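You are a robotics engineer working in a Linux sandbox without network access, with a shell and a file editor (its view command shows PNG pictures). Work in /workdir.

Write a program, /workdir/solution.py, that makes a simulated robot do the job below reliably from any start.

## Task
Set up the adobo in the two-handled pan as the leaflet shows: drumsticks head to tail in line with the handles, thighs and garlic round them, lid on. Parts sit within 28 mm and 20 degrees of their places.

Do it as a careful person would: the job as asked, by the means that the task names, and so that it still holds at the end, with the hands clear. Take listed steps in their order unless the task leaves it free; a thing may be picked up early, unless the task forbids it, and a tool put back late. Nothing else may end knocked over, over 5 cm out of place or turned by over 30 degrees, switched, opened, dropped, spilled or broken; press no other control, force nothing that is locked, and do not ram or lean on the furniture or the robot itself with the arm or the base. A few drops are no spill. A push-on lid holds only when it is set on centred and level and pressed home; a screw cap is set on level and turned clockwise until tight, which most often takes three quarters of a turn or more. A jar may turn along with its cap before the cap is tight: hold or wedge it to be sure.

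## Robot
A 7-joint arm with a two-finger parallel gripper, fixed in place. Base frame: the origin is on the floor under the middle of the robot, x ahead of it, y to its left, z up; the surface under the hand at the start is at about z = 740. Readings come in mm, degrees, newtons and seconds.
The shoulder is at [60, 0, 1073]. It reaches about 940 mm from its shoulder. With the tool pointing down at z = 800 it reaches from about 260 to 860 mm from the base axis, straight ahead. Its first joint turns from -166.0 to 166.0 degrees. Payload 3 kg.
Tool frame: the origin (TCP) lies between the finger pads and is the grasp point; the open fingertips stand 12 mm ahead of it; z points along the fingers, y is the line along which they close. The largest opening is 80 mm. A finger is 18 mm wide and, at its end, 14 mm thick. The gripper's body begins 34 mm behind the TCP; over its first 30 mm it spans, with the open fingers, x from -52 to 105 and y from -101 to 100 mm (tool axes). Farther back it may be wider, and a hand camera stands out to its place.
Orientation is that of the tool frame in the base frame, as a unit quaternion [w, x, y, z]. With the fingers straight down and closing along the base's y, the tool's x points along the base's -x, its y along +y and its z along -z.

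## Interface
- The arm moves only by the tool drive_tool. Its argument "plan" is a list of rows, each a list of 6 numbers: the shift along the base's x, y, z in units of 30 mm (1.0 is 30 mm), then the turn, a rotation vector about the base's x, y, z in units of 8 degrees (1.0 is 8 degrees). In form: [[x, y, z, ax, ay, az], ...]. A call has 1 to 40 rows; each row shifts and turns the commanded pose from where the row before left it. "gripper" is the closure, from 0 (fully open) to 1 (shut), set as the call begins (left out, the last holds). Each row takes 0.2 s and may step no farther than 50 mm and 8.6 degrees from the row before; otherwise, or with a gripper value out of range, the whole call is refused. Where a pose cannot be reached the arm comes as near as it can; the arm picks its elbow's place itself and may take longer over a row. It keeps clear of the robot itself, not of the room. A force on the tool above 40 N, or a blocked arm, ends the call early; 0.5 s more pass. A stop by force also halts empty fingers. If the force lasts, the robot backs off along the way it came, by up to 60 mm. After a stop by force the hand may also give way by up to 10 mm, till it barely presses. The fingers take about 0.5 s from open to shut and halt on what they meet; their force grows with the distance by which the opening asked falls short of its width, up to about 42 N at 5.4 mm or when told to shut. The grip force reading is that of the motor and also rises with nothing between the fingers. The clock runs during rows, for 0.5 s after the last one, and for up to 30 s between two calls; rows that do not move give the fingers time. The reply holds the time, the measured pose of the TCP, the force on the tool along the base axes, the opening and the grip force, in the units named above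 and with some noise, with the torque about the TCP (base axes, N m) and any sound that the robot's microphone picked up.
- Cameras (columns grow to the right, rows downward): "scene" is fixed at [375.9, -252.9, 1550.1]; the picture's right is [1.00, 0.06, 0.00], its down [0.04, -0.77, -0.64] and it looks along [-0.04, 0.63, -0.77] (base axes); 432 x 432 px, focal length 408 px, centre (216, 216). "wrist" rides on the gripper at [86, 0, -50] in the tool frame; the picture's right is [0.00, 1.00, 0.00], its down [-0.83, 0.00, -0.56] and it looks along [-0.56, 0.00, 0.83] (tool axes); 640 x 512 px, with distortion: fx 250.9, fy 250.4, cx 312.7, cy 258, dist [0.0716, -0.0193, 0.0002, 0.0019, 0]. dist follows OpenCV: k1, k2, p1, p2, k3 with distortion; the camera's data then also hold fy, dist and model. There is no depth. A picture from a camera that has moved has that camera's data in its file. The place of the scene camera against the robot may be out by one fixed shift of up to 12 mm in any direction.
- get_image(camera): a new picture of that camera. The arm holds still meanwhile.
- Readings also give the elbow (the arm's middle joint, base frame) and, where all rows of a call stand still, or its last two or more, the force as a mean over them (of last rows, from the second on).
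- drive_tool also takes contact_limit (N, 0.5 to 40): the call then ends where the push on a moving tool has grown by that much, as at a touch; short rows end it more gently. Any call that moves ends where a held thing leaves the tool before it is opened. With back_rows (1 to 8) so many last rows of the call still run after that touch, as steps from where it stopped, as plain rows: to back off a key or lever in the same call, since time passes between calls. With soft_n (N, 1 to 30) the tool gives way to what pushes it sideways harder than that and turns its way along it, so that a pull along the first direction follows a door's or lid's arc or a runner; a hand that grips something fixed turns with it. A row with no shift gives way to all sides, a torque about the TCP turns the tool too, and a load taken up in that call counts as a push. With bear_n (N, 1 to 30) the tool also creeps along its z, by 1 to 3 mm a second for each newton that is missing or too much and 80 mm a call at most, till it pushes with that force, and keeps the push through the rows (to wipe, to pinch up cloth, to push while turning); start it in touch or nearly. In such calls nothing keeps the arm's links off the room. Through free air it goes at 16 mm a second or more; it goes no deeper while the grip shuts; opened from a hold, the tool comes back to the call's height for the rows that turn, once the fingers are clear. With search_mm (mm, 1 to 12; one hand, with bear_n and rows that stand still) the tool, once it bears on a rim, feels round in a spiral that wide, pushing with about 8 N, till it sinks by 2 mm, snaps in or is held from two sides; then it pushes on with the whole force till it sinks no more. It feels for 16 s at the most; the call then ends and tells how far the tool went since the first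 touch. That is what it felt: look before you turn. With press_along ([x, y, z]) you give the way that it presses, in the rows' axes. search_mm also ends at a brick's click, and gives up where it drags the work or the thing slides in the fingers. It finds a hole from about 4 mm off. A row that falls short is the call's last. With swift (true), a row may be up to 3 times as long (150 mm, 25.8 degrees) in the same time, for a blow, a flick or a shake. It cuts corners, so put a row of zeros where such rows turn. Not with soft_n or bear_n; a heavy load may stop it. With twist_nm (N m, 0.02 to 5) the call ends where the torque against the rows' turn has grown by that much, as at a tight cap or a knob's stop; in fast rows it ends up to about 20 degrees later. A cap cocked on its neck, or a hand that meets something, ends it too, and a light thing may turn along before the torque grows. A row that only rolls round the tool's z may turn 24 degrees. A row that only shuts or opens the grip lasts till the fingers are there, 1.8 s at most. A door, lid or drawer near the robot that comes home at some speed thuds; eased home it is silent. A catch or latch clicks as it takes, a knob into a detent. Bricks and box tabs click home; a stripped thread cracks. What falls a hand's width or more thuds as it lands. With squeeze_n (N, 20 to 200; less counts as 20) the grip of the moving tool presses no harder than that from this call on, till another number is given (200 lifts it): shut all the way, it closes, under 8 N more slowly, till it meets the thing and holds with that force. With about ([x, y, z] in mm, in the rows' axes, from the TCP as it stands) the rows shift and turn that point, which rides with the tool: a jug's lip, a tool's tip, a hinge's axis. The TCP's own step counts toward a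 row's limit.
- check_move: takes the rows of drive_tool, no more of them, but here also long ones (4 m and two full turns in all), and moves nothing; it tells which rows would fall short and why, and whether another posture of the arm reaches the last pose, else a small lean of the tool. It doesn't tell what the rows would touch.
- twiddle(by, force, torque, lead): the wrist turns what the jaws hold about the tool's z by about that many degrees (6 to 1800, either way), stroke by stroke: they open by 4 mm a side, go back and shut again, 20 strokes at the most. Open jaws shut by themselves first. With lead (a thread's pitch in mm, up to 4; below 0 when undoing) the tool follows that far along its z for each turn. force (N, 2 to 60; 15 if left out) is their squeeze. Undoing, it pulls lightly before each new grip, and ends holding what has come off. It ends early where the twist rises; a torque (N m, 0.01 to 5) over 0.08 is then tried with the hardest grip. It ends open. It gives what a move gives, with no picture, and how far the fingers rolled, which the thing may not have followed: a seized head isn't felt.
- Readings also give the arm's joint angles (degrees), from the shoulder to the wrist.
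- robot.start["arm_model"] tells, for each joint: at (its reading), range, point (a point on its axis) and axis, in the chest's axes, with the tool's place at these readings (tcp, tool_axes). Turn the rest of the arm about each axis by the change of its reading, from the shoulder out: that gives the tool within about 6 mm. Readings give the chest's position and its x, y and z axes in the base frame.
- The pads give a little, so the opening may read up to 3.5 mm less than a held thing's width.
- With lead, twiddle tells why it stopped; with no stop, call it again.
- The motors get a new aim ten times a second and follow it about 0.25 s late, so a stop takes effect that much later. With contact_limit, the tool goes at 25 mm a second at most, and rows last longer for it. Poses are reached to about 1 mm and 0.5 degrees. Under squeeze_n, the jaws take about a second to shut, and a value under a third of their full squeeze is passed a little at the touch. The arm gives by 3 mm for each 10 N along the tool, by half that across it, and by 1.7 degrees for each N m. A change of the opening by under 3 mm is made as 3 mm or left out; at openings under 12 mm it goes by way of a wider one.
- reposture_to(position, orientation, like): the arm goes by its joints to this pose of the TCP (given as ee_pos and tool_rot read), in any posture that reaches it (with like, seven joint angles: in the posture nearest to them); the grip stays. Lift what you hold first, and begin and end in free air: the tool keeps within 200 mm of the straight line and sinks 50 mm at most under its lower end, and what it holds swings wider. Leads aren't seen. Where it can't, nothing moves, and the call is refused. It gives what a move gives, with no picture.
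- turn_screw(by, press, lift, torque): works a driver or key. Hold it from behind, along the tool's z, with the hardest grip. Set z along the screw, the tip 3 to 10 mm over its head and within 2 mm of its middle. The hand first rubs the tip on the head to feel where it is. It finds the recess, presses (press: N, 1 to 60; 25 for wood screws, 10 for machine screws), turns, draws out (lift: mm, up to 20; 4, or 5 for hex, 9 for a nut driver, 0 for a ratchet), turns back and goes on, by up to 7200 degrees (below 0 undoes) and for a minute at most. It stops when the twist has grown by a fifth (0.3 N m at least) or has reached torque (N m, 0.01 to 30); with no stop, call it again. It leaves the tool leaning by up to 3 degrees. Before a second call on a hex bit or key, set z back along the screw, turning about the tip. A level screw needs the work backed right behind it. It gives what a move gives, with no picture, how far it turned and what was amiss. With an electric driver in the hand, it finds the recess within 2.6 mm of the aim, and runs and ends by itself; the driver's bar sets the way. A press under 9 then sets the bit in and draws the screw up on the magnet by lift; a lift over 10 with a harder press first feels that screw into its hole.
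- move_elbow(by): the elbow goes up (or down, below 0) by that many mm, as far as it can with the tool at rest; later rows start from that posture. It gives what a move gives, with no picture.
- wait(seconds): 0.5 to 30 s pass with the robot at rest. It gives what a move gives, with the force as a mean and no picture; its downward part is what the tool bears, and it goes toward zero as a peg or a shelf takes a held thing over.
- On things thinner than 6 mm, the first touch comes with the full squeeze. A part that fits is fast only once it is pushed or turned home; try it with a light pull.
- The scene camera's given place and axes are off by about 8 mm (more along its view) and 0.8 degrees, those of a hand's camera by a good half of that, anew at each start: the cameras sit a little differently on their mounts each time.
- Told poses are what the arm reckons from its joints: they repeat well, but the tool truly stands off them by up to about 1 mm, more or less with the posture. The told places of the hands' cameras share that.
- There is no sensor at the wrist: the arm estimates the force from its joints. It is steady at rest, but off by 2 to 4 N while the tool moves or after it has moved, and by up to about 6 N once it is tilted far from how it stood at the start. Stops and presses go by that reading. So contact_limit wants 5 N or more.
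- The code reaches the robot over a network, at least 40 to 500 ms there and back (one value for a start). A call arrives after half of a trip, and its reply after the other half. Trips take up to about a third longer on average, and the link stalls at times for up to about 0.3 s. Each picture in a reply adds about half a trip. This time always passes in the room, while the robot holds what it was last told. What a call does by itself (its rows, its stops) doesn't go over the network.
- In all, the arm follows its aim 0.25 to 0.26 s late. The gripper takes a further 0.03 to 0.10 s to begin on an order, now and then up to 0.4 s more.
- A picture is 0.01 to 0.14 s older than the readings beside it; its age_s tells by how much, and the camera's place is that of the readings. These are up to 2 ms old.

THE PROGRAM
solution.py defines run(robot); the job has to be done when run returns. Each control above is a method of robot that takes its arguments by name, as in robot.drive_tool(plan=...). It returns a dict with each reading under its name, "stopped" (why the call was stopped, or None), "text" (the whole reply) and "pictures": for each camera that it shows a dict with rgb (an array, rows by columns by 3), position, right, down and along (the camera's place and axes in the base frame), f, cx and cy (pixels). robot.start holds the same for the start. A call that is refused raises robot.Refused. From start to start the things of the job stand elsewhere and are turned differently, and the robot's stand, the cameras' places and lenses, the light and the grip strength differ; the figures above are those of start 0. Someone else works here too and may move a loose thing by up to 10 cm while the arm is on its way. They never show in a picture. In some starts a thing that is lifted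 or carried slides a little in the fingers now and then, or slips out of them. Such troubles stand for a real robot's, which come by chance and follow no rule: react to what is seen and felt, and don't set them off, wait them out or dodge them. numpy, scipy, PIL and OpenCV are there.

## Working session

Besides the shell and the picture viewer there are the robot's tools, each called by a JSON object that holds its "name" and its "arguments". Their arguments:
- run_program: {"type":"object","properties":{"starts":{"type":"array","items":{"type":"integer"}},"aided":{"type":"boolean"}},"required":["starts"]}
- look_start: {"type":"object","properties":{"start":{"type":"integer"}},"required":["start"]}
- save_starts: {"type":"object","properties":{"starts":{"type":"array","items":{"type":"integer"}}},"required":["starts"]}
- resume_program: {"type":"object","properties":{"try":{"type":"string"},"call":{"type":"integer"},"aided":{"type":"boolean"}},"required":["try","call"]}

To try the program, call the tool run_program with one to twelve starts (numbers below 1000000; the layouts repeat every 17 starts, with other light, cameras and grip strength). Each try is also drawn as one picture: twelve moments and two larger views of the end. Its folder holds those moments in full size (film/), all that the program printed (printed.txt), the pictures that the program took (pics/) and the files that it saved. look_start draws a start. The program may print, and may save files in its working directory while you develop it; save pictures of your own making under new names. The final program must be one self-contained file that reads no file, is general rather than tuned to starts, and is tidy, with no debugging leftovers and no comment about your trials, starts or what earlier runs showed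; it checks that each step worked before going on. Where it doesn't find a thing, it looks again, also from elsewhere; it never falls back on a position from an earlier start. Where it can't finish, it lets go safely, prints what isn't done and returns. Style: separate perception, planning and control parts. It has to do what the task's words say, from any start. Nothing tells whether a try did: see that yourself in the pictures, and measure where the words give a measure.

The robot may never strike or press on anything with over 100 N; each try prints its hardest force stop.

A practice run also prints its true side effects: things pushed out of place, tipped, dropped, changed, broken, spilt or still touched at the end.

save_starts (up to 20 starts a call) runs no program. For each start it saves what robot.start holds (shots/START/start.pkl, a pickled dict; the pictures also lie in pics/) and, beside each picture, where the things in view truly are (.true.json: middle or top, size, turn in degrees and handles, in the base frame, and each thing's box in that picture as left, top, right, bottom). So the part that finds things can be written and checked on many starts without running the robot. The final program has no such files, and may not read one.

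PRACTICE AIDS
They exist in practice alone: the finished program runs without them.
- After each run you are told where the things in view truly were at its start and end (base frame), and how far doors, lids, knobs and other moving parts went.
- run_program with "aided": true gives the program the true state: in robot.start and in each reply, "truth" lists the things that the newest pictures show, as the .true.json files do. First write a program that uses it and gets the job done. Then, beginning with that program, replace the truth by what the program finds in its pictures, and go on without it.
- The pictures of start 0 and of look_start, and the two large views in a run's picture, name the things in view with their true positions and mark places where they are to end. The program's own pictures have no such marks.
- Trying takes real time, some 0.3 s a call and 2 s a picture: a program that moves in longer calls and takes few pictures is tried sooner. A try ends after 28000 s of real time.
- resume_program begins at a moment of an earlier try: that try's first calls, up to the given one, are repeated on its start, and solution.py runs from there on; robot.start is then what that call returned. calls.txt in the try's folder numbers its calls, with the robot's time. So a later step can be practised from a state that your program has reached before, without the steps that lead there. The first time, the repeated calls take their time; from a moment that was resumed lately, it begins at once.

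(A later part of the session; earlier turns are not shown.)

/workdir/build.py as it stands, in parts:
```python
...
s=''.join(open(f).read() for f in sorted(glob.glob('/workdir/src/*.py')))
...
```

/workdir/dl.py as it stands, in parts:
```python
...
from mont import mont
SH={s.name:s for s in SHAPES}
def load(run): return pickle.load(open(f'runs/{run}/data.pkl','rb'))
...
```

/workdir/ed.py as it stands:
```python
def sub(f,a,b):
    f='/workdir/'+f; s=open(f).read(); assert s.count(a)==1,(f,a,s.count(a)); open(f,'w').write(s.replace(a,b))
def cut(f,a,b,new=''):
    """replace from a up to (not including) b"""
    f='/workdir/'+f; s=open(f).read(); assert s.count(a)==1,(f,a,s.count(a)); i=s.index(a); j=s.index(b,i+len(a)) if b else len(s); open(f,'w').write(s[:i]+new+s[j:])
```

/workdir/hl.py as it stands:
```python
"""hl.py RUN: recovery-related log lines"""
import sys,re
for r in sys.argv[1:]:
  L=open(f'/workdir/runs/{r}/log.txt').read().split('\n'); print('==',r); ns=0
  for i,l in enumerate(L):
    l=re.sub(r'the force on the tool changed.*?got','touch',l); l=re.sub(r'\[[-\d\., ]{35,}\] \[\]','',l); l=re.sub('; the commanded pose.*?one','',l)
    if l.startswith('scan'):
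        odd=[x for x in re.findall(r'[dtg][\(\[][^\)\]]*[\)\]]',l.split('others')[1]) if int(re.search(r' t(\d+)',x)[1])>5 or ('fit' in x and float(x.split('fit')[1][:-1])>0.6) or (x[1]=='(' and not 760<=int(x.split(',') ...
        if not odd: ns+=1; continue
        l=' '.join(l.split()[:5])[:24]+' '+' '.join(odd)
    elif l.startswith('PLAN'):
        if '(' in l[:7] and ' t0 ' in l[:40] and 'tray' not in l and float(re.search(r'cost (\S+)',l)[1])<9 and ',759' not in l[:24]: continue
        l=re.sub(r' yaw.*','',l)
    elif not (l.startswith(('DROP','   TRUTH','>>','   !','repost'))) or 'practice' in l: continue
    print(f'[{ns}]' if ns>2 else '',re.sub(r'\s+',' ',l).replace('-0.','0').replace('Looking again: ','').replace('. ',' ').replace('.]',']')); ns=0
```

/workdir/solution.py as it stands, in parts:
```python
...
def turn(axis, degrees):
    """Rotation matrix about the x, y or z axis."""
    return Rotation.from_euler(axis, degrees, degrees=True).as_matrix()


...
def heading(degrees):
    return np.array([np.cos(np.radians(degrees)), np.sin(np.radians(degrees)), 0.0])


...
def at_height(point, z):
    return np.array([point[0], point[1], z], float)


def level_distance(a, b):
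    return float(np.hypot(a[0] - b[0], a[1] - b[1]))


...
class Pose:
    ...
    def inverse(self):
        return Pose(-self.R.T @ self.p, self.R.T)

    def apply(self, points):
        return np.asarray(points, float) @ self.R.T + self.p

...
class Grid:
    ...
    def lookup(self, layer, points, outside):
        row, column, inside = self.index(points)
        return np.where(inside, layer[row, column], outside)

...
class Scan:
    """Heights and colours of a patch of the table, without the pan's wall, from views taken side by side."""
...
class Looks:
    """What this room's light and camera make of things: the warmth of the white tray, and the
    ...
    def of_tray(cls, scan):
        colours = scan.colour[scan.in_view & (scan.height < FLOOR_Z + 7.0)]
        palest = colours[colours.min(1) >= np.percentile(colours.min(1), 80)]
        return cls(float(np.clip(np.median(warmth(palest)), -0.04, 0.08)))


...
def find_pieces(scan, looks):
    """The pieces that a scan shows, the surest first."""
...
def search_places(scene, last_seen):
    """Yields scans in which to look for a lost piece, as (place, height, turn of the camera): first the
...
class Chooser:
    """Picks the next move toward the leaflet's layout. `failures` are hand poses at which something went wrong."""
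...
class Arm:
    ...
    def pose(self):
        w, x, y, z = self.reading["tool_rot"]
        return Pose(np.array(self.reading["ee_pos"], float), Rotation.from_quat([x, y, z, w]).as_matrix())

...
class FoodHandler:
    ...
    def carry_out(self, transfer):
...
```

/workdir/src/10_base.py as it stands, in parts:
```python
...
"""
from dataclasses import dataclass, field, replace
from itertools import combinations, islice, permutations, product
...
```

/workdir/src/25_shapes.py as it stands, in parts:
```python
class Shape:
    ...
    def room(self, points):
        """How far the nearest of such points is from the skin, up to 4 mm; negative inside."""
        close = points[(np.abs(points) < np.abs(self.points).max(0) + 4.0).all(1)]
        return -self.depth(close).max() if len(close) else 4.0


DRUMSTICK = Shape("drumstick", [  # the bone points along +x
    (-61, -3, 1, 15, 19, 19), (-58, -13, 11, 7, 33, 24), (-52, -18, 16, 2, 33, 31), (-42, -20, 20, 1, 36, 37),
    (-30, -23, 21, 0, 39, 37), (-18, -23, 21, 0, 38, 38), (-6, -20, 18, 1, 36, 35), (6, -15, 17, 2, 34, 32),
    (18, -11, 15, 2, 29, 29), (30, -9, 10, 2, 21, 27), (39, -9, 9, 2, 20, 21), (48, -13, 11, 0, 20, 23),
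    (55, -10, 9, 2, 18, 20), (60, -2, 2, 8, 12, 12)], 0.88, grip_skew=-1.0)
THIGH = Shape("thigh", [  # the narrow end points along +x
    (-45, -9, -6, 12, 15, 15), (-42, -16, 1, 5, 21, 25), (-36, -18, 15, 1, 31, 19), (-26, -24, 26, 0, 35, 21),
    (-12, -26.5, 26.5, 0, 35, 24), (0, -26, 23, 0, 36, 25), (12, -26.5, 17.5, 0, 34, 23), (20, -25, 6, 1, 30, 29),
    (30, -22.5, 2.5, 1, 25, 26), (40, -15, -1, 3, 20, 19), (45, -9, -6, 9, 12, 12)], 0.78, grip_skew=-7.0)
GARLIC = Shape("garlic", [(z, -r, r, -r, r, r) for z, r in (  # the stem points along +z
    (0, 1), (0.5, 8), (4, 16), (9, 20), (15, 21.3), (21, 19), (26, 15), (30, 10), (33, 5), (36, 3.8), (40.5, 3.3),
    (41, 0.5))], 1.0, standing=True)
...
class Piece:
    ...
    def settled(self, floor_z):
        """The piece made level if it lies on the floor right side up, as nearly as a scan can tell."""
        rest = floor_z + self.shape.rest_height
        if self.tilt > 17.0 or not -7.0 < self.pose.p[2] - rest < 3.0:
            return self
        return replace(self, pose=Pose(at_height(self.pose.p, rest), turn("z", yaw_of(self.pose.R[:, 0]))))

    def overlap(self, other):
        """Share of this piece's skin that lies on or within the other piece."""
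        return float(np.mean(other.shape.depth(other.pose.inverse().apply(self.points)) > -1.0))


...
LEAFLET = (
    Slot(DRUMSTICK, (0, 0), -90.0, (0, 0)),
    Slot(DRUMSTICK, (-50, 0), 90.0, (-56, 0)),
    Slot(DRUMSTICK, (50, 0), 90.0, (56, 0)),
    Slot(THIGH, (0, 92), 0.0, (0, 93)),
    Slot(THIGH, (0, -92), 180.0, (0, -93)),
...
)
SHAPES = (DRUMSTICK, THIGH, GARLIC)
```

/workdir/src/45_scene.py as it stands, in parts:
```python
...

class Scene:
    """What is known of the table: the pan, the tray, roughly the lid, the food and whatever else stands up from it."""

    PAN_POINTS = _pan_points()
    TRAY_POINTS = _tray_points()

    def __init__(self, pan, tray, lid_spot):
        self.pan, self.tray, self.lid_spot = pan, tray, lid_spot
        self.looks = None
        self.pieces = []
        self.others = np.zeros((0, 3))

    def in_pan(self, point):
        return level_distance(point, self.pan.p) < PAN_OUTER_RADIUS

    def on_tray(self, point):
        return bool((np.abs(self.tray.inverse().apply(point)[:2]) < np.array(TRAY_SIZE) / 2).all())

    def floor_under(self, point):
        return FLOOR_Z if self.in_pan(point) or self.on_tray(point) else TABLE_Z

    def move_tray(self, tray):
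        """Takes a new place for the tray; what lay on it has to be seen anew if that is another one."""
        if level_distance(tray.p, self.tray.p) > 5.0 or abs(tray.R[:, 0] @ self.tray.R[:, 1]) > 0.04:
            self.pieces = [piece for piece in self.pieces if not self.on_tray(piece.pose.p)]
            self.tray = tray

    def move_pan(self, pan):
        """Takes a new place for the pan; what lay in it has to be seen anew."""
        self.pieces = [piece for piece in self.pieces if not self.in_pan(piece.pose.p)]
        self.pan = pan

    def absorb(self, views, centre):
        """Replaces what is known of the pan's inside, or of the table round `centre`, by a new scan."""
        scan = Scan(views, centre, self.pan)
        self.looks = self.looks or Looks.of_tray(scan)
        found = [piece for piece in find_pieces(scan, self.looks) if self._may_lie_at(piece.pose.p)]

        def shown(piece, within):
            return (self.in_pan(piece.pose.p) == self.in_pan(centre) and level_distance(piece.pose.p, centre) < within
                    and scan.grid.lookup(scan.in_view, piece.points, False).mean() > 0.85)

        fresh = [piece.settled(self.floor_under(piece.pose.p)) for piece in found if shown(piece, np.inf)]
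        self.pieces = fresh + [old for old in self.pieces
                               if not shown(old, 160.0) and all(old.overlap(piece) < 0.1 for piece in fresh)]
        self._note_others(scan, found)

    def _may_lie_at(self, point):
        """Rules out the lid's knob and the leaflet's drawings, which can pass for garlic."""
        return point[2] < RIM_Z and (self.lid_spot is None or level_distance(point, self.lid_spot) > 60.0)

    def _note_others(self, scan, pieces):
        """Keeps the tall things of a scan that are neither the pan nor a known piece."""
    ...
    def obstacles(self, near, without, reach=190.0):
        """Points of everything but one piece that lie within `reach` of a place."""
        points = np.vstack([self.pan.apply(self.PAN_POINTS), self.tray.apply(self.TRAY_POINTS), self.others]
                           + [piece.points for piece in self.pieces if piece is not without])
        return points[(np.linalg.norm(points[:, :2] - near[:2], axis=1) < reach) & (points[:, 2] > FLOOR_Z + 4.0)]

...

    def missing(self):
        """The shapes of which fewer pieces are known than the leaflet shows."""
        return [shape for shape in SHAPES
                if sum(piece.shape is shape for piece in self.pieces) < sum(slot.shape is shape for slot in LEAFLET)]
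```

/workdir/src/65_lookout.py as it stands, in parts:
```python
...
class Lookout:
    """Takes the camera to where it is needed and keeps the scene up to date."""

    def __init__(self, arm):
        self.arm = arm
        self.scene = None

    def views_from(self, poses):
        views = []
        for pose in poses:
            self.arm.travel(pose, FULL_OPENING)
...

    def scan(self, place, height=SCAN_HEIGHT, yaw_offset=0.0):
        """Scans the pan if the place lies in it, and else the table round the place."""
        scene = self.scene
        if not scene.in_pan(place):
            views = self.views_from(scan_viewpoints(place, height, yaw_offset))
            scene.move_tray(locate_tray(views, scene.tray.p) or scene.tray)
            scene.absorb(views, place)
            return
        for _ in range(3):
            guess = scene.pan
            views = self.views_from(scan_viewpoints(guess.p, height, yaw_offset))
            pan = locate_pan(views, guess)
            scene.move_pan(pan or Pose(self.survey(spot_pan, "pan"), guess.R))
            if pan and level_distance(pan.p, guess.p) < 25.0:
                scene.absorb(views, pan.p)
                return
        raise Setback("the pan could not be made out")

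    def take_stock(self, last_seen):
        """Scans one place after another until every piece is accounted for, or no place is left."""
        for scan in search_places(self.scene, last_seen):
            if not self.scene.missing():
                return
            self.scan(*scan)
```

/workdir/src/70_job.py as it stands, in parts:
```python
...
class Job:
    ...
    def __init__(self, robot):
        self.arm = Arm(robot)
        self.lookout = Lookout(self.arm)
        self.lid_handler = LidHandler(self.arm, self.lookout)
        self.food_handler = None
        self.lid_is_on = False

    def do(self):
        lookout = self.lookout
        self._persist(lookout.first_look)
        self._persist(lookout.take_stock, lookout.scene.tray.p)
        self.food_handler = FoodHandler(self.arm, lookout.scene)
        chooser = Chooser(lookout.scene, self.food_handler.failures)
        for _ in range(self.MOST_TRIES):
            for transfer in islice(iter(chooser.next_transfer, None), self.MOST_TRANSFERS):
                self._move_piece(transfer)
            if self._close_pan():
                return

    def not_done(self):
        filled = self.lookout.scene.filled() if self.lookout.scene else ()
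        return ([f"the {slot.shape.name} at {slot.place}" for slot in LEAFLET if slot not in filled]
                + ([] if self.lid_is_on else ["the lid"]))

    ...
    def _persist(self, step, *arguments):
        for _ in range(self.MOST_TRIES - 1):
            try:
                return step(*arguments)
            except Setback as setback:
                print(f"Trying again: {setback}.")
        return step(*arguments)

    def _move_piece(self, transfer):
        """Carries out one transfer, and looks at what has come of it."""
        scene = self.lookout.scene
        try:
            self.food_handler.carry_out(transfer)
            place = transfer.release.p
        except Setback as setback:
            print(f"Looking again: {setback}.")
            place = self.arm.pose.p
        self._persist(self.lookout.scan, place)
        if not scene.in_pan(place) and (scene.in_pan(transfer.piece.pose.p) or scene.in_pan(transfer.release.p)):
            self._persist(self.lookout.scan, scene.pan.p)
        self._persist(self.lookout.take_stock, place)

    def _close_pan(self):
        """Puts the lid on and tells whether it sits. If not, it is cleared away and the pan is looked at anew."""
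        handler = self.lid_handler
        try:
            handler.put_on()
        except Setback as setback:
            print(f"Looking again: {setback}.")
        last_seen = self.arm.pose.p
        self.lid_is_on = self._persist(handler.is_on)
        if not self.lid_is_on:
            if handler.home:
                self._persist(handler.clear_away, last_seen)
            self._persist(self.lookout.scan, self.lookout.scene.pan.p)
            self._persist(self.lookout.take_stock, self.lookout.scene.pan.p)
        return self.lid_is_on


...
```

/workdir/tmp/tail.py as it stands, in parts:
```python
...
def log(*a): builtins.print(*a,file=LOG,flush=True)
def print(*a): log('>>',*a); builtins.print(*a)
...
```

{"name": "run_program", "arguments": {"starts": [79,80,81,82,83,84], "aided": true}}

```text
start 79: the program ran to its end; ended at 804 s after 347 calls; force stops 0; side effects: none; picture: runs/019_start79/film.png
truly, at the start (base frame, mm): two handled pan middle [506.0, 193.0, 775.0], turned -92.0 degrees; seasoned chicken drumstick middle [385.0, -75.0, 763.0], turned -94.0 degrees; seasoned chicken drumstick middle [459.0, -79.0, 763.0], turned -94.0 degrees; seasoned chicken drumstick middle [533.0, -84.0, 763.0], turned -94.0 degrees; seasoned chicken thigh middle [606.0, -79.0, 761.0], turned -4.0 degrees; whole garlic head middle [389.0, -183.0, 764.0], turned -94.0 degrees; seasoned chicken thigh middle [601.0, -169.0, 761.0], turned -4.0 degrees; whole garlic head middle [504.0, -192.0, 764.0], turned -123.0 degrees; knobbed pan lid middle [479.0, 594.0, 771.0], turned -144.0 degrees
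truly, at the end (base frame, mm): two handled pan middle [506.0, 193.0, 775.0], turned -92.0 degrees; seasoned chicken drumstick middle [506.0, 250.0, 763.0], turned 0.0 degrees; seasoned chicken drumstick middle [505.0, 192.0, 763.0], turned -180.0 degrees; seasoned chicken drumstick middle [502.0, 133.0, 763.0], turned 0.0 degrees; seasoned chicken thigh middle [415.0, 194.0, 761.0], turned 88.0 degrees; whole garlic head middle [501.0, 90.0, 764.0], turned 1.0 degrees; seasoned chicken thigh middle [595.0, 189.0, 761.0], turned -88.0 degrees; whole garlic head middle [511.0, 298.0, 764.0], turned -96.0 degrees; knobbed pan lid middle [507.0, 193.0, 835.0], turned -176.0 degrees; adobo leaflet middle [853.0, 154.0, 873.0], turned -84.0 degrees
Looking again: dropped for practice.
Looking again: dropped for practice.
Looking again: the thigh is not where it was.
Looking again: dropped for practice.
The adobo is laid out and the lid is on.

start 80: the program ran to its end; ended at 767 s after 324 calls; force stops 0; side effects: none; picture: runs/019_start80/film.png
truly, at the start (base frame, mm): two handled pan middle [325.0, 410.0, 775.0], turned -40.0 degrees; seasoned chicken drumstick middle [421.0, 133.0, 763.0], turned -45.0 degrees; seasoned chicken drumstick middle [481.0, 189.0, 763.0], turned 131.0 degrees; seasoned chicken drumstick middle [526.0, 237.0, 763.0], turned -45.0 degrees; seasoned chicken thigh middle [572.0, 295.0, 761.0], turned 45.0 degrees; whole garlic head middle [490.0, 27.0, 764.0], turned 32.0 degrees; seasoned chicken thigh middle [635.0, 231.0, 761.0], turned 45.0 degrees; whole garlic head middle [569.0, 127.0, 764.0], turned -45.0 degrees; knobbed pan lid middle [33.0, 673.0, 771.0], turned -73.0 degrees; adobo leaflet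 middle [617.0, 597.0, 873.0], turned -36.0 degrees
truly, at the end (base frame, mm): two handled pan middle [325.0, 410.0, 775.0], turned -40.0 degrees; seasoned chicken drumstick middle [324.0, 408.0, 763.0], turned -130.0 degrees; seasoned chicken drumstick middle [283.0, 445.0, 763.0], turned 52.0 degrees; seasoned chicken drumstick middle [373.0, 370.0, 763.0], turned 50.0 degrees; seasoned chicken thigh middle [378.0, 476.0, 761.0], turned -41.0 degrees; whole garlic head middle [406.0, 340.0, 764.0], turned 111.0 degrees; seasoned chicken thigh middle [268.0, 341.0, 761.0], turned 142.0 degrees; whole garlic head middle [246.0, 476.0, 764.0], turned 7.0 degrees; knobbed pan lid middle [326.0, 410.0, 835.0], turned -108.0 degrees; adobo leaflet middle [617.0, 597.0, 873.0], turned -36.0 degrees
Looking again: dropped for practice.
Looking again: dropped for practice.
Looking again: dropped for practice.
The adobo is laid out and the lid is on.

start 81: the program ran to its end; ended at 914 s after 375 calls; force stops 0; side effects: none; picture: runs/019_start81/film.png
truly, at the start (base frame, mm): two handled pan middle [608.0, 100.0, 775.0], turned -93.0 degrees; seasoned chicken drumstick middle [488.0, -193.0, 763.0], turned -89.0 degrees; seasoned chicken drumstick middle [562.0, -192.0, 763.0], turned -89.0 degrees; seasoned chicken drumstick middle [636.0, -190.0, 763.0], turned -89.0 degrees; seasoned chicken thigh middle [709.0, -179.0, 761.0], turned 1.0 degrees; whole garlic head middle [502.0, -301.0, 764.0], turned -89.0 degrees; seasoned chicken thigh middle [711.0, -268.0, 761.0], turned 1.0 degrees; whole garlic head middle [612.0, -295.0, 764.0], turned 85.0 degrees; knobbed pan lid middle [580.0, 499.0, 771.0], turned -117.0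 degrees
truly, at the end (base frame, mm): two handled pan middle [608.0, 100.0, 775.0], turned -93.0 degrees; seasoned chicken drumstick middle [606.0, 102.0, 763.0], turned 176.0 degrees; seasoned chicken drumstick middle [611.0, 156.0, 763.0], turned -1.0 degrees; seasoned chicken drumstick middle [606.0, 41.0, 763.0], turned -2.0 degrees; seasoned chicken thigh middle [698.0, 94.0, 761.0], turned -91.0 degrees; whole garlic head middle [603.0, -3.0, 764.0], turned -63.0 degrees; seasoned chicken thigh middle [520.0, 99.0, 761.0], turned 95.0 degrees; whole garlic head middle [613.0, 202.0, 764.0], turned 112.0 degrees; knobbed pan lid middle [609.0, 100.0, 835.0], turned -150.0 degrees
truly, parts that move: window handle turns from 0 (shut) to 90 (open) degrees: 0 at the start, 0 to 0 on the way, 0 at the end
Looking again: dropped for practice.
Looking again: dropped for practice.
Looking again: dropped for practice.
Looking again: dropped for practice.
The adobo is laid out and the lid is on.

start 82: the program ran to its end; ended at 2335 s after 1051 calls; force stops 0; side effects: adobo leg0 on the floor; picture: runs/019_start82/film.png
truly, at the start (base frame, mm): two handled pan middle [404.0, 473.0, 775.0], turned -42.0 degrees; seasoned chicken drumstick middle [482.0, 189.0, 763.0], turned -46.0 degrees; seasoned chicken drumstick middle [535.0, 240.0, 763.0], turned -46.0 degrees; seasoned chicken drumstick middle [588.0, 292.0, 763.0], turned -46.0 degrees; seasoned chicken thigh middle [633.0, 350.0, 761.0], turned 44.0 degrees; whole garlic head middle [582.0, 101.0, 764.0], turned -142.0 degrees; seasoned chicken thigh middle [697.0, 286.0, 761.0], turned 44.0 degrees; whole garlic head middle [623.0, 155.0, 764.0], turned -158.0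 degrees; knobbed pan lid middle [174.0, 739.0, 771.0], turned -135.0 degrees
truly, at the end (base frame, mm): two handled pan middle [404.0, 474.0, 775.0], turned -42.0 degrees; seasoned chicken drumstick middle [430.0, 163.0, 20.0], turned 58.0 degrees; seasoned chicken drumstick middle [402.0, 473.0, 763.0], turned -129.0 degrees; seasoned chicken drumstick middle [360.0, 514.0, 763.0], turned 48.0 degrees; seasoned chicken thigh middle [337.0, 407.0, 761.0], turned 136.0 degrees; whole garlic head middle [328.0, 544.0, 764.0], turned -155.0 degrees; seasoned chicken thigh middle [464.0, 541.0, 761.0], turned -39.0 degrees; whole garlic head middle [528.0, 138.0, 762.0], turned 135.0 degrees; knobbed pan lid middle [405.0, 476.0, 835.0], turned -162.0 degrees
Looking again: dropped for practice.
Looking again: dropped for practice.
Looking again: dropped for practice.
Looking again: dropped for practice.
Not done: the drumstick at (50, 0), the garlic at (100, 0).

start 83: the program ran to its end; ended at 777 s after 290 calls; force stops 0; side effects: none; picture: runs/019_start83/film.png
truly, at the start (base frame, mm): two handled pan middle [300.0, 546.0, 775.0], turned -43.0 degrees; seasoned chicken drumstick middle [418.0, 240.0, 763.0], turned -42.0 degrees; seasoned chicken drumstick middle [468.0, 294.0, 763.0], turned -42.0 degrees; seasoned chicken drumstick middle [518.0, 349.0, 763.0], turned -42.0 degrees; seasoned chicken thigh middle [560.0, 409.0, 761.0], turned 48.0 degrees; whole garlic head middle [539.0, 213.0, 764.0], turned 46.0 degrees; seasoned chicken thigh middle [627.0, 348.0, 761.0], turned 48.0 degrees; whole garlic head middle [586.0, 259.0, 764.0], turned 24.0 degrees; knobbed pan lid middle [13.0, 809.0, 771.0], turned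 -8.0 degrees; white enamel tray middle [526.0, 305.0, 747.0], turned -42.0 degrees
truly, at the end (base frame, mm): two handled pan middle [300.0, 546.0, 775.0], turned -43.0 degrees; seasoned chicken drumstick middle [258.0, 586.0, 763.0], turned 46.0 degrees; seasoned chicken drumstick middle [301.0, 546.0, 763.0], turned -133.0 degrees; seasoned chicken drumstick middle [344.0, 505.0, 763.0], turned 48.0 degrees; seasoned chicken thigh middle [358.0, 611.0, 761.0], turned -45.0 degrees; whole garlic head middle [226.0, 616.0, 764.0], turned 32.0 degrees; seasoned chicken thigh middle [242.0, 479.0, 761.0], turned 139.0 degrees; whole garlic head middle [377.0, 475.0, 764.0], turned 57.0 degrees; knobbed pan lid middle [301.0, 545.0, 835.0], turned -35.0 degrees
Looking again: dropped for practice.
Looking again: dropped for practice.
Looking again: dropped for practice.
The adobo is laid out and the lid is on.

start 84: the program ran to its end; ended at 807 s after 347 calls; force stops 0; side effects: none; picture: runs/019_start84/film.png
truly, at the start (base frame, mm): two handled pan middle [381.0, 544.0, 775.0], turned -40.0 degrees; seasoned chicken drumstick middle [467.0, 243.0, 763.0], turned -45.0 degrees; seasoned chicken drumstick middle [519.0, 295.0, 763.0], turned -45.0 degrees; seasoned chicken drumstick middle [571.0, 348.0, 763.0], turned -45.0 degrees; seasoned chicken thigh middle [616.0, 406.0, 761.0], turned 45.0 degrees; whole garlic head middle [551.0, 175.0, 764.0], turned -45.0 degrees; seasoned chicken thigh middle [680.0, 342.0, 761.0], turned 45.0 degrees; whole garlic head middle [652.0, 240.0, 765.0], turned 17.0 degrees; knobbed pan lid middle [111.0, 792.0, 771.0], turned -126.0 degrees
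truly, at the end (base frame, mm): two handled pan middle [381.0, 544.0, 775.0], turned -40.0 degrees; seasoned chicken drumstick middle [335.0, 580.0, 763.0], turned 51.0 degrees; seasoned chicken drumstick middle [382.0, 545.0, 763.0], turned -127.0 degrees; seasoned chicken drumstick middle [429.0, 502.0, 763.0], turned 51.0 degrees; seasoned chicken thigh middle [440.0, 613.0, 761.0], turned -38.0 degrees; whole garlic head middle [464.0, 476.0, 764.0], turned 12.0 degrees; seasoned chicken thigh middle [328.0, 476.0, 761.0], turned 140.0 degrees; whole garlic head middle [303.0, 610.0, 764.0], turned 7.0 degrees; knobbed pan lid middle [383.0, 544.0, 835.0], turned -154.0 degrees
Looking again: dropped for practice.
Looking again: dropped for practice.
Looking again: dropped for practice.
The adobo is laid out and the lid is on.
```

```bash
cd /workdir; python3 hl.py 019_start79 019_start80 019_start81 019_start83 019_start84 | grep -v "PLAN none\|touch.*85[789]\|laid out" | sed -E 's/ open [0-9]+ w [0-9]+//; s/place \[[^]]*\] //; s/call [0-9]+ //' | cut -c1-170
```

```text
== 019_start79
  TRUTH drumstick [385 -75 763] y -94.0 t 3 MISSED
 DROP drumstick [ 84 -47 49]
  TRUTH drumstick [356 -85 765] y -97.0 t 21 seen
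 reposture 89 [140.6, 45.5, -123.5, 137.0, 43.1, 76.3, -181.8] [29.4, -21.2, 0.4, 138.1, 0.3, 63.4, 01] None
[3] DROP thigh [170 33 47]
 scan 39 [598 t(618,-123,768 y40 t95 m0.78)
 PLAN t(618,-123,768 y40 t95 m0.78) -> tray cost 21.1 grip 4.9 at [ 0 -3 -1] z 764 skew -6 lean [-45 7] | tilt 49 z 794 lean [ 15 -35]
 >> the thigh is not where it was.
 scan 46 [ t(617,-123,768 y41 t93 m0.78)
 PLAN t(617,-123,768 y41 t93 m0.78) -> tray cost 20.6 grip 3.4 at [-5 -3 -1] z 765 skew 0 lean [-45 7] | tilt 52 z 794 lean [ 15 -35]
  TRUTH planned up [0.68 0.4 0.62] from [005 1 006]
 scan 50 [452 t(453,-131,768 y-23 t103 m0.74)
 PLAN t(453,-131,768 y-23 t103 m0.74) -> tray cost 23.9 grip 2.8 at [ 2 2 -2] z 771 skew -5 lean [20 0] | tilt 68 z 802 lean [-60 45]
  TRUTH planned up [0.92 0.07 0.38] from [ 0.06 0.97 022]
 reposture 233 [80.0, 33.2, -103.5, 117.3, 22.7, 98.0, -24.1] [-11.1, -21.3, 02, 138.2, 0.2, 63.1, 01] None
 DROP garlic [ 45 -63 36]
== 019_start80
 DROP drumstick [133 -58 32]
[7] DROP thigh [ 39 -44 -40]
 scan 41 [629 t(675,221,768 y102 t107 m0.64)
 PLAN t(675,221,768 y102 t107 m0.64) -> tray cost 21.8 grip 4.4 at [-1 0 -3] z 769 skew 2 lean [-45 13] | tilt 63 z 792 lean [ 30 -25]
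  TRUTH planned up [0.86 0.24 0.45] from [ 0.04 0.95 03 ]
 DROP garlic [ 0 -64 21]
== 019_start81
[4] DROP drumstick [-74 -62 36]
 scan 24 [ d(627,-150,766 y-99 t5 m0.84)
 PLAN d(627,-150,766 y-99 t5 m0.84) -> (50, 0) cost 2.8 grip 0.3 at [-17 -1 1] z 769 skew -1 lean [0 0] | tilt 8 z 775 lean [0 5]
 DROP thigh [ -3 -35 -47]
 DROP thigh [ 43 -48 -29]
[3] DROP garlic [ 45 -44 48]
 scan 60 [ g(521,-216,762 y180 t120 m0.83)
 PLAN g(521,-216,762 y180 t120 m0.83) -> tray cost 29.7 grip 2.9 at [-4 -1 -9] z 769 skew -88 lean [20 13] | tilt 28 z 804 lean [-60 -45]
  TRUTH planned up [03 036 0.88] from [067 054 051]
 scan 72 [ g(705,-240,762 y180 t115 m0.73)
 PLAN g(705,-240,762 y180 t115 m0.73) -> tray cost 24.5 grip 3.0 at [-4 -2 -9] z 770 skew 82 lean [20 13] | tilt 23 z 803 lean [-60 -45]
 reposture 309 [81.1, 44.3, -115.1, 127.7, 34.7, 87.3, -31.5] [-20.7, -21.3, 0.6, 138.3, 0.4, 62.9, 04] None
 scan 76 [ g(708,-237,761 y180 t112 m0.81)
 PLAN g(708,-237,761 y180 t112 m0.81) -> tray cost 21.4 grip 3.6 at [-5 -5 -5] z 769 skew 84 lean [20 13] | tilt 19 z 803 lean [-60 -45]
== 019_start83
 DROP drumstick [136 -51 25]
[7] DROP thigh [42 36 46]
  TRUTH rlic head [539 213 764] y 46.0 t 0 MISSED
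[3] DROP garlic [105 -54 -23]
== 019_start84
 DROP drumstick [133 -55 40]
 scan 10 [460 d(523,196,759 y-106 t165 m0.76)
 PLAN d(523,196,759 y-106 t165 m0.76) -> tray cost 30.9 grip 2.7 at [-26 0 -7] z 769 skew 1 lean [-45 0] | tilt 68 z 832 lean [60 0]
  TRUTH planned up [092 007 0.38] from [013 0.21 097]
[5] DROP thigh [ 39 -39 -49]
 scan 45 [674 t(727,343,770 y132 t105 m0.58)
 PLAN t(727,343,770 y132 t105 m0.58) -> tray cost 22.6 grip 3.5 at [-1 0 -4] z 770 skew -5 lean [-45 0] | tilt 62 z 798 lean [ 30 -35]
  TRUTH planned up [0.84 0.25 0.48] from [ 0.04 0.97 025]
 DROP garlic [105 -55 36]
```

```bash
cd /workdir; python3 hl.py 019_start82 | grep -v "PLAN none\|touch.*85[789]\|laid out" | sed -E 's/ open [0-9]+ w [0-9]+//; s/place \[[^]]*\] //; s/call [0-9]+ //' | cut -c1-170 | awk '/^ ?(\[[0-9]+\] )?scan/{n++; if(n>2) next} !/scan/{n=0} {print}'
```

```text
== 019_start82
 DROP drumstick [133 -45 46]
  TRUTH drumstick [430 163 20] y 58.0 t 81 MISSED
  TRUTH drumstick [430 163 20] y 58.0 t 81 MISSED
  TRUTH drumstick [430 163 20] y 58.0 t 81 MISSED
[3]  TRUTH drumstick [430 163 20] y 58.0 t 81 MISSED
  TRUTH drumstick [430 163 20] y 58.0 t 81 MISSED
[9]  TRUTH drumstick [430 163 20] y 58.0 t 81 MISSED
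[3]  TRUTH drumstick [430 163 20] y 58.0 t 81 MISSED
  TRUTH drumstick [430 163 20] y 58.0 t 81 MISSED
[5]  TRUTH drumstick [430 163 20] y 58.0 t 81 MISSED
[3]  TRUTH drumstick [430 163 20] y 58.0 t 81 MISSED
  TRUTH drumstick [430 163 20] y 58.0 t 81 MISSED
  TRUTH drumstick [430 163 20] y 58.0 t 81 MISSED
[3]  TRUTH drumstick [430 163 20] y 58.0 t 81 MISSED
  TRUTH drumstick [430 163 20] y 58.0 t 81 MISSED
[8]  TRUTH drumstick [430 163 20] y 58.0 t 81 MISSED
[3]  TRUTH drumstick [430 163 20] y 58.0 t 81 MISSED
  TRUTH drumstick [430 163 20] y 58.0 t 81 MISSED
[4]  TRUTH drumstick [430 163 20] y 58.0 t 81 MISSED
 DROP thigh [217 -39 -47]
 reposture 433 [-87.6, 81.3, 103.4, 152.3, -33.6, 42.5, -188.3] [30.1, -21.3, 1.0, 138.3, 0.4, 63.0, 04] None
[3]  TRUTH drumstick [430 163 20] y 58.0 t 81 MISSED
[3]  TRUTH drumstick [430 163 20] y 58.0 t 81 MISSED
[4]  TRUTH drumstick [430 163 20] y 58.0 t 81 MISSED
  TRUTH drumstick [430 163 20] y 58.0 t 81 MISSED
[6]  TRUTH drumstick [430 163 20] y 58.0 t 81 MISSED
[3]  TRUTH drumstick [430 163 20] y 58.0 t 81 MISSED
[4]  TRUTH drumstick [430 163 20] y 58.0 t 81 MISSED
[3]  TRUTH drumstick [430 163 20] y 58.0 t 81 MISSED
 PLAN t(631,383,760 y79 t0 m0.83) -> (0, -92) cost 9.2 grip 3.1 at [-14 0 2] z 762 skew 0 lean [20 0] | tilt 10 z 803 lean [10 0]
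 DROP thigh [ 79 -59 -45]
 scan 277 [628 t(720,433,756 y-99 t0 m0.80)
 scan 283 [594 t(720,433,756 y-99 t0 m0.80)
  TRUTH drumstick [430 163 20] y 58.0 t 81 MISSED
 scan 289 [655 t(721,433,756 y-102 t0 m0.74)
 scan 292 [533 t(721,433,756 y-102 t0 m0.74)
  TRUTH drumstick [430 163 20] y 58.0 t 81 MISSED
 scan 298 [749 t(719,432,756 y-100 t0 m0.78)
 scan 301 [863 t(719,432,756 y-100 t0 m0.78)
  TRUTH drumstick [430 163 20] y 58.0 t 81 MISSED
 scan 307 [707 t(719,432,756 y-100 t0 m0.78)
 scan 310 [438 t(719,432,756 y-100 t0 m0.78)
  TRUTH drumstick [430 163 20] y 58.0 t 81 MISSED
 scan 313 [433 t(719,432,756 y-100 t0 m0.78)
 scan 316 [158 t(719,432,756 y-100 t0 m0.78)
[3]  TRUTH drumstick [430 163 20] y 58.0 t 81 MISSED
  TRUTH drumstick [430 163 20] y 58.0 t 81 MISSED
  TRUTH drumstick [430 163 20] y 58.0 t 81 MISSED
[4] reposture 813 [82.4, -17.6, -72.2, 118.1, -12.3, 93.7, 12.9] [4.3, -21.2, 02, 138.1, 0.1, 63.2, 03] None
  TRUTH drumstick [430 163 20] y 58.0 t 81 MISSED
[5]  TRUTH drumstick [430 163 20] y 58.0 t 81 MISSED
[3]  TRUTH drumstick [430 163 20] y 58.0 t 81 MISSED
[4]  TRUTH drumstick [430 163 20] y 58.0 t 81 MISSED
  TRUTH drumstick [430 163 20] y 58.0 t 81 MISSED
 DROP garlic [150 -38 44]
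 scan 411 [622 g(529,138,763 y180 t115 m0.81)
 scan 417 [594 g(530,137,763 y180 t104 m0.83)
  TRUTH drumstick [430 163 20] y 58.0 t 81 MISSED
 scan 423 [533 g(529,138,763 y180 t112 m0.82)
  TRUTH drumstick [430 163 20] y 58.0 t 81 MISSED
 scan 426 [655 g(529,138,763 y180 t112 m0.82)
 scan 432 [707 g(529,138,763 y180 t112 m0.82)
  TRUTH drumstick [430 163 20] y 58.0 t 81 MISSED
  TRUTH rlic head [528 138 762] y 135.0 t 110 MISSED
  TRUTH drumstick [430 163 20] y 58.0 t 81 MISSED
  TRUTH rlic head [528 138 762] y 135.0 t 110 MISSED
 >> Not done: the drumstick at (50, 0), the garlic at (100, 0).
```

```bash
cd /workdir; grep -n "" runs/019_start82/log.txt | grep -v "drumstick \[430" | sed -n '/DROP garlic/,$p' | grep -v "closed\|hover\|over " | sed -E 's/d\[[^]]*\] //g; s/t\[[^]]*\] ?//g' | cut -c1-170 | head -60
```

```text
213:DROP garlic [150. -38.  44.]
214:>> Looking again: dropped for practice.
215:scan 411 call 948 [622. 154.] [404.5 473.4] -42.4 others 753 2s g(529,138,763 y180 t115 m0.81)
216:scan 414 call 954 pan [404.7 473.5] -42.4 others 622 5s g[-104,0,764 y42 t0 m0.81 fit0.16] 
217:scan 417 call 960 [594. 247.] [404.7 473.5] -42.4 others 622 2s g(530,137,763 y180 t104 m0.83)
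219:scan 420 call 966 pan [404.8 473.5] -42.4 others 624 4s g[-104,-0,764 y42 t0 m0.89 fit0.15] 
220:scan 423 call 972 [533. 188.] [404.8 473.5] -42.4 others 622 3s g(529,138,763 y180 t112 m0.82)
222:scan 426 call 978 [655. 307.] [404.8 473.5] -42.4 others 620 2s g(529,138,763 y180 t112 m0.82)
223:scan 429 call 984 pan [404.2 473.6] -42.4 others 606 4s g[-104,0,764 y42 t0 m0.86 fit0.16] 
224:scan 432 call 990 [707.   2.] [404.2 473.6] -42.4 others 606 2s g(529,138,763 y180 t112 m0.82)
225:scan 435 call 996 [438.  27.] [404.2 473.6] -42.4 others 617 2s 
227:   TRUTH rlic head [528. 138. 762.] y 135.0 t 110 MISSED
228:scan 438 call 1002 [863. 223.] [404.2 473.6] -42.4 others 618 2s 
229:scan 441 call 1008 [376. 205.] [404.2 473.6] -42.4 others 623 2s 
231:   TRUTH rlic head [528. 138. 762.] y 135.0 t 110 MISSED
232:scan 444 call 1014 [749. 468.] [404.2 473.6] -42.4 others 419 2s 
233:scan 447 call 1020 [158. 364.] [404.2 473.6] -42.4 others 418 1s 
234:scan 450 call 1026 [433. 742.] [404.2 473.6] -42.4 others 455 4s 
235:scan 453 call 1032 [186. 632.] [404.2 473.6] -42.4 others 452 4s 
236:PLAN none
237:   lid 456 (array([174.4, 740.1]), array([-1.4,  4.7]))
238:   lid 457 (array([174.5, 739.5]), array([ 0.1, -0.6]))
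240:   ! 1042 stopped in row 15: the force on the tool changed by as much as was asked; the commanded pose now lies on the row's line, as far along as the tool got [404.8
241:   lid 458 (array([405. , 475.4]), array([0.8, 1.8]))
242:>> Not done: the drumstick at (50, 0), the garlic at (100, 0).
243:real 2244
```

```bash
cd /workdir; python3 - <<'EOF'
from ed import *
sub('src/45_scene.py','''        self.pieces = []
        self.others''','''        self.pieces = []
        self.just_seen = []
        self.others''')
cut('src/45_scene.py','    def move_tray(self, tray):','    def _may_lie_at','''    def move_tray(self, tray):
        """Takes a new place for the tray; what lay on it has to be seen anew if that is another one."""
        if _differ(tray, self.tray):
            self.pieces = [piece for piece in self.pieces if not self.on_tray(piece.pose.p)]
            self.tray = tray

    def move_pan(self, pan):
        """The same for the pan."""
        if _differ(pan, self.pan):
            self.pieces = [piece for piece in self.pieces if not self.in_pan(piece.pose.p)]
        self.pan = pan

    def absorb(self, views, centre):
        """Brings the pan's inside, or the table round `centre`, up to date with a new scan. A piece
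        that the scan should show but does not is dropped, unless another has just seen it."""
        scan = Scan(views, centre, self.pan)
        self.looks = self.looks or Looks.of_tray(scan)
        found = [piece for piece in find_pieces(scan, self.looks) if self._may_lie_at(piece.pose.p)]

        def shown(piece):
            if self.in_pan(piece.pose.p) != self.in_pan(centre):
                return False
            return scan.grid.lookup(scan.in_view, piece.points, False).mean() > 0.85

        fresh = [piece.settled(self.floor_under(piece.pose.p)) for piece in found if shown(piece)]
        kept = [old for old in self.pieces if old in self.just_seen or not shown(old)]
        self.pieces = fresh + [old for old in kept if all(old.overlap(piece) < 0.1 for piece in fresh)]
        self.just_seen += fresh
        self._note_others(scan, found)

''')
sub('src/45_scene.py','''class Scene:
''','''def _differ(a, b):
    return level_distance(a.p, b.p) > 5.0 or abs(a.R[:, 0] @ b.R[:, 1]) > 0.04


class Scene:
''')
cut('src/45_scene.py','    def missing(self):',None,'''    def missing(self):
        """How many of the leaflet's pieces are not accounted for."""
        return (Counter(slot.shape for slot in LEAFLET) - Counter(piece.shape for piece in self.pieces)).total()
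''')
sub('src/10_base.py','from dataclasses','from collections import Counter\nfrom dataclasses')
sub('src/45_scene.py','''        return (Counter(slot.shape for slot in LEAFLET) - Counter(piece.shape for piece in self.pieces)).total()''',
'''        return sum((Counter(slot.shape for slot in LEAFLET) - Counter(piece.shape for piece in self.pieces)).values())''')
sub('src/25_shapes.py','SHAPES = (DRUMSTICK, THIGH, GARLIC)\n','')
sub('dl.py','for s in SHAPES','for s in (DRUMSTICK,THIGH,GARLIC)')
sub('src/65_lookout.py','''    """Takes the camera to where it is needed and keeps the scene up to date."""
''','''    """Takes the camera to where it is needed and keeps the scene up to date. `lost` counts the pieces
    that a search of the whole table has not turned up."""
''')
sub('src/65_lookout.py','''        self.scene = None
''','''        self.scene = None
        self.lost = 0
''')
sub('src/65_lookout.py','    def scan(self, place,','''    def review(self, *places):
        """Scans the places where something may have changed, and goes on looking while a piece is missing."""
        self.scene.just_seen.clear()
        for place in places:
            self._scan(place)
        self.take_stock(places[0])

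    def take_stock(self, last_seen):
        """Scans one place after another until every piece is accounted for, or no place is left."""
        for scan in search_places(self.scene, last_seen):
            if self.scene.missing() <= self.lost:
                break
            self._scan(*scan)
        self.lost = self.scene.missing()

    def _scan(self, place,''')
cut('src/65_lookout.py','''
    def take_stock(self, last_seen):
        """Scans one place after another until every piece is accounted for, or no place is left."""
        for scan in search_places(self.scene, last_seen):
            if not''',None,'')
cut('src/70_job.py','        chooser = Chooser(','    def not_done','''        self.chooser = Chooser(lookout.scene, self.food_handler.failures)
        self._lay_out()
        if lookout.lost:                # with the tray emptied, a hidden piece may show
            lookout.lost = 0
            self._persist(lookout.review, lookout.scene.tray.p)
            self._lay_out()
        for _ in range(self.MOST_TRIES):
            if self._close_pan():
                return
            self._lay_out()

''')
sub('src/70_job.py','        self.food_handler = None\n','        self.food_handler = self.chooser = None\n')
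cut('src/70_job.py','    def _move_piece(self, transfer):','    def _close_pan','''    def _lay_out(self):
        for transfer in islice(iter(self.chooser.next_transfer, None), self.MOST_TRANSFERS):
            self._move_piece(transfer)

    def _move_piece(self, transfer):
        """Carries out one transfer, and looks at what has come of it."""
        scene = self.lookout.scene
        try:
            self.food_handler.carry_out(transfer)
            places = [transfer.release.p]
        except Setback as setback:
            print(f"Looking again: {setback}.")
            places = [self.arm.pose.p]
        if not scene.in_pan(places[0]) and (scene.in_pan(transfer.piece.pose.p) or scene.in_pan(transfer.release.p)):
            places.append(scene.pan.p)
        self._persist(self.lookout.review, *places)

''')
sub('src/70_job.py','''            self._persist(self.lookout.scan, self.lookout.scene.pan.p)
            self._persist(self.lookout.take_stock, self.lookout.scene.pan.p)
''','''            self._persist(self.lookout.review, self.lookout.scene.pan.p)
''')
EOF
python3 build.py; sed -n 45,100p src/65_lookout.py
cat > movetail.py <<'EOF'

# ---- practice harness: shifts what the program believes, as if someone had moved the thing ----
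_nt2=Chooser.next_transfer
def nt2(s):
    sc=s.scene
    if not hasattr(s,'rng'): s.rng=np.random.default_rng(int(abs(sc.pan.p[0])*100)); s.todo=list(s.rng.permutation(['piece','pan','tray','piece','pan',None,None])); 
    k=s.todo.pop() if s.todo else None
    def jolt(c,lo=15): 
        d=s.rng.uniform(lo,100)*heading(s.rng.uniform(0,360)); R=turn('z',s.rng.uniform(-15,15)); c=at_height(c,0); return Pose(c+d-R@c,R),d
    t=_nt2(s)
    if t is None:
        if not hasattr(s,'done'):
            s.done=True; k=s.rng.choice(['lid','pan']); J,d=jolt(sc.pan.p); log('DROP move at end',k,d.round())
            if k=='lid' and sc.lid_spot is not None: sc.lid_spot=sc.lid_spot+d
            if k=='pan':
                for p in sc.pieces: p.pose=J@p.pose
                sc.pan=J@sc.pan
        return t
    if k is None: return t
    for _ in range(200):
        if k=='piece':
            J,d=jolt(t.piece.pose.p); q=replace(t.piece,pose=J@t.piece.pose)
            if sc.on_tray(q.pose.p) and q.shape.room(q.pose.inverse().apply(sc.obstacles(q.pose.p,t.piece)))>3: t.piece.pose=q.pose; break
        else:
            o=sc.pan if k=='pan' else sc.tray; J,d=jolt(o.p); n=J@o
            if level_distance(n.p,(sc.tray if k=='pan' else sc.pan).p)>level_distance(sc.pan.p,sc.tray.p)-5:
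                for p in [p for p in sc.pieces if sc.in_pan(p.pose.p)==(k=='pan')]: p.pose=J@p.pose
                setattr(sc,k,n); break
    log('DROP move',k,d.round()); return _nt2(s)
Chooser.next_transfer=nt2
EOF
sed -n '/^_abs2=/,$p' droptail.py >> movetail.py; cat devtail.py movetail.py > tmp/tail.py; python3 build.py tmp/tail.py; python3 -c "import ast;ast.parse(open('solution.py').read())"
```

```text
            if mount is None:
                continue
            self.arm.mount = mount
            for view in views:
                view.camera = view.corrected(mount)
            pan = locate_pan(views[:1], Pose(centre, turn("z", azimuth(centre) - 90.0)))
            if pan is None:
                raise Setback("the pan is not where it was")
            tray = locate_tray(views[-3:], place)
            if tray:
                self.scene = Scene(pan, tray, lid_spot)
                self.scene.absorb(views[-3:], place)
                return
        raise Setback("the tray was not made out")

    def review(self, *places):
        """Scans the places where something may have changed, and goes on looking while a piece is missing."""
        self.scene.just_seen.clear()
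        for place in places:
            self._scan(place)
        self.take_stock(places[0])

    def take_stock(self, last_seen):
        """Scans one place after another until every piece is accounted for, or no place is left."""
        for scan in search_places(self.scene, last_seen):
            if self.scene.missing() <= self.lost:
                break
            self._scan(*scan)
        self.lost = self.scene.missing()

    def _scan(self, place, height=SCAN_HEIGHT, yaw_offset=0.0):
        """Scans the pan if the place lies in it, and else the table round the place."""
        scene = self.scene
        if not scene.in_pan(place):
            views = self.views_from(scan_viewpoints(place, height, yaw_offset))
            scene.move_tray(locate_tray(views, scene.tray.p) or scene.tray)
            scene.absorb(views, place)
            return
        for _ in range(3):
            guess = scene.pan
            views = self.views_from(scan_viewpoints(guess.p, height, yaw_offset))
            pan = locate_pan(views, guess)
            scene.move_pan(pan or Pose(self.survey(spot_pan, "pan"), guess.R))
            if pan and level_distance(pan.p, guess.p) < 25.0:
                scene.absorb(views, pan.p)
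                return
        raise Setback("the pan could not be made out")
```

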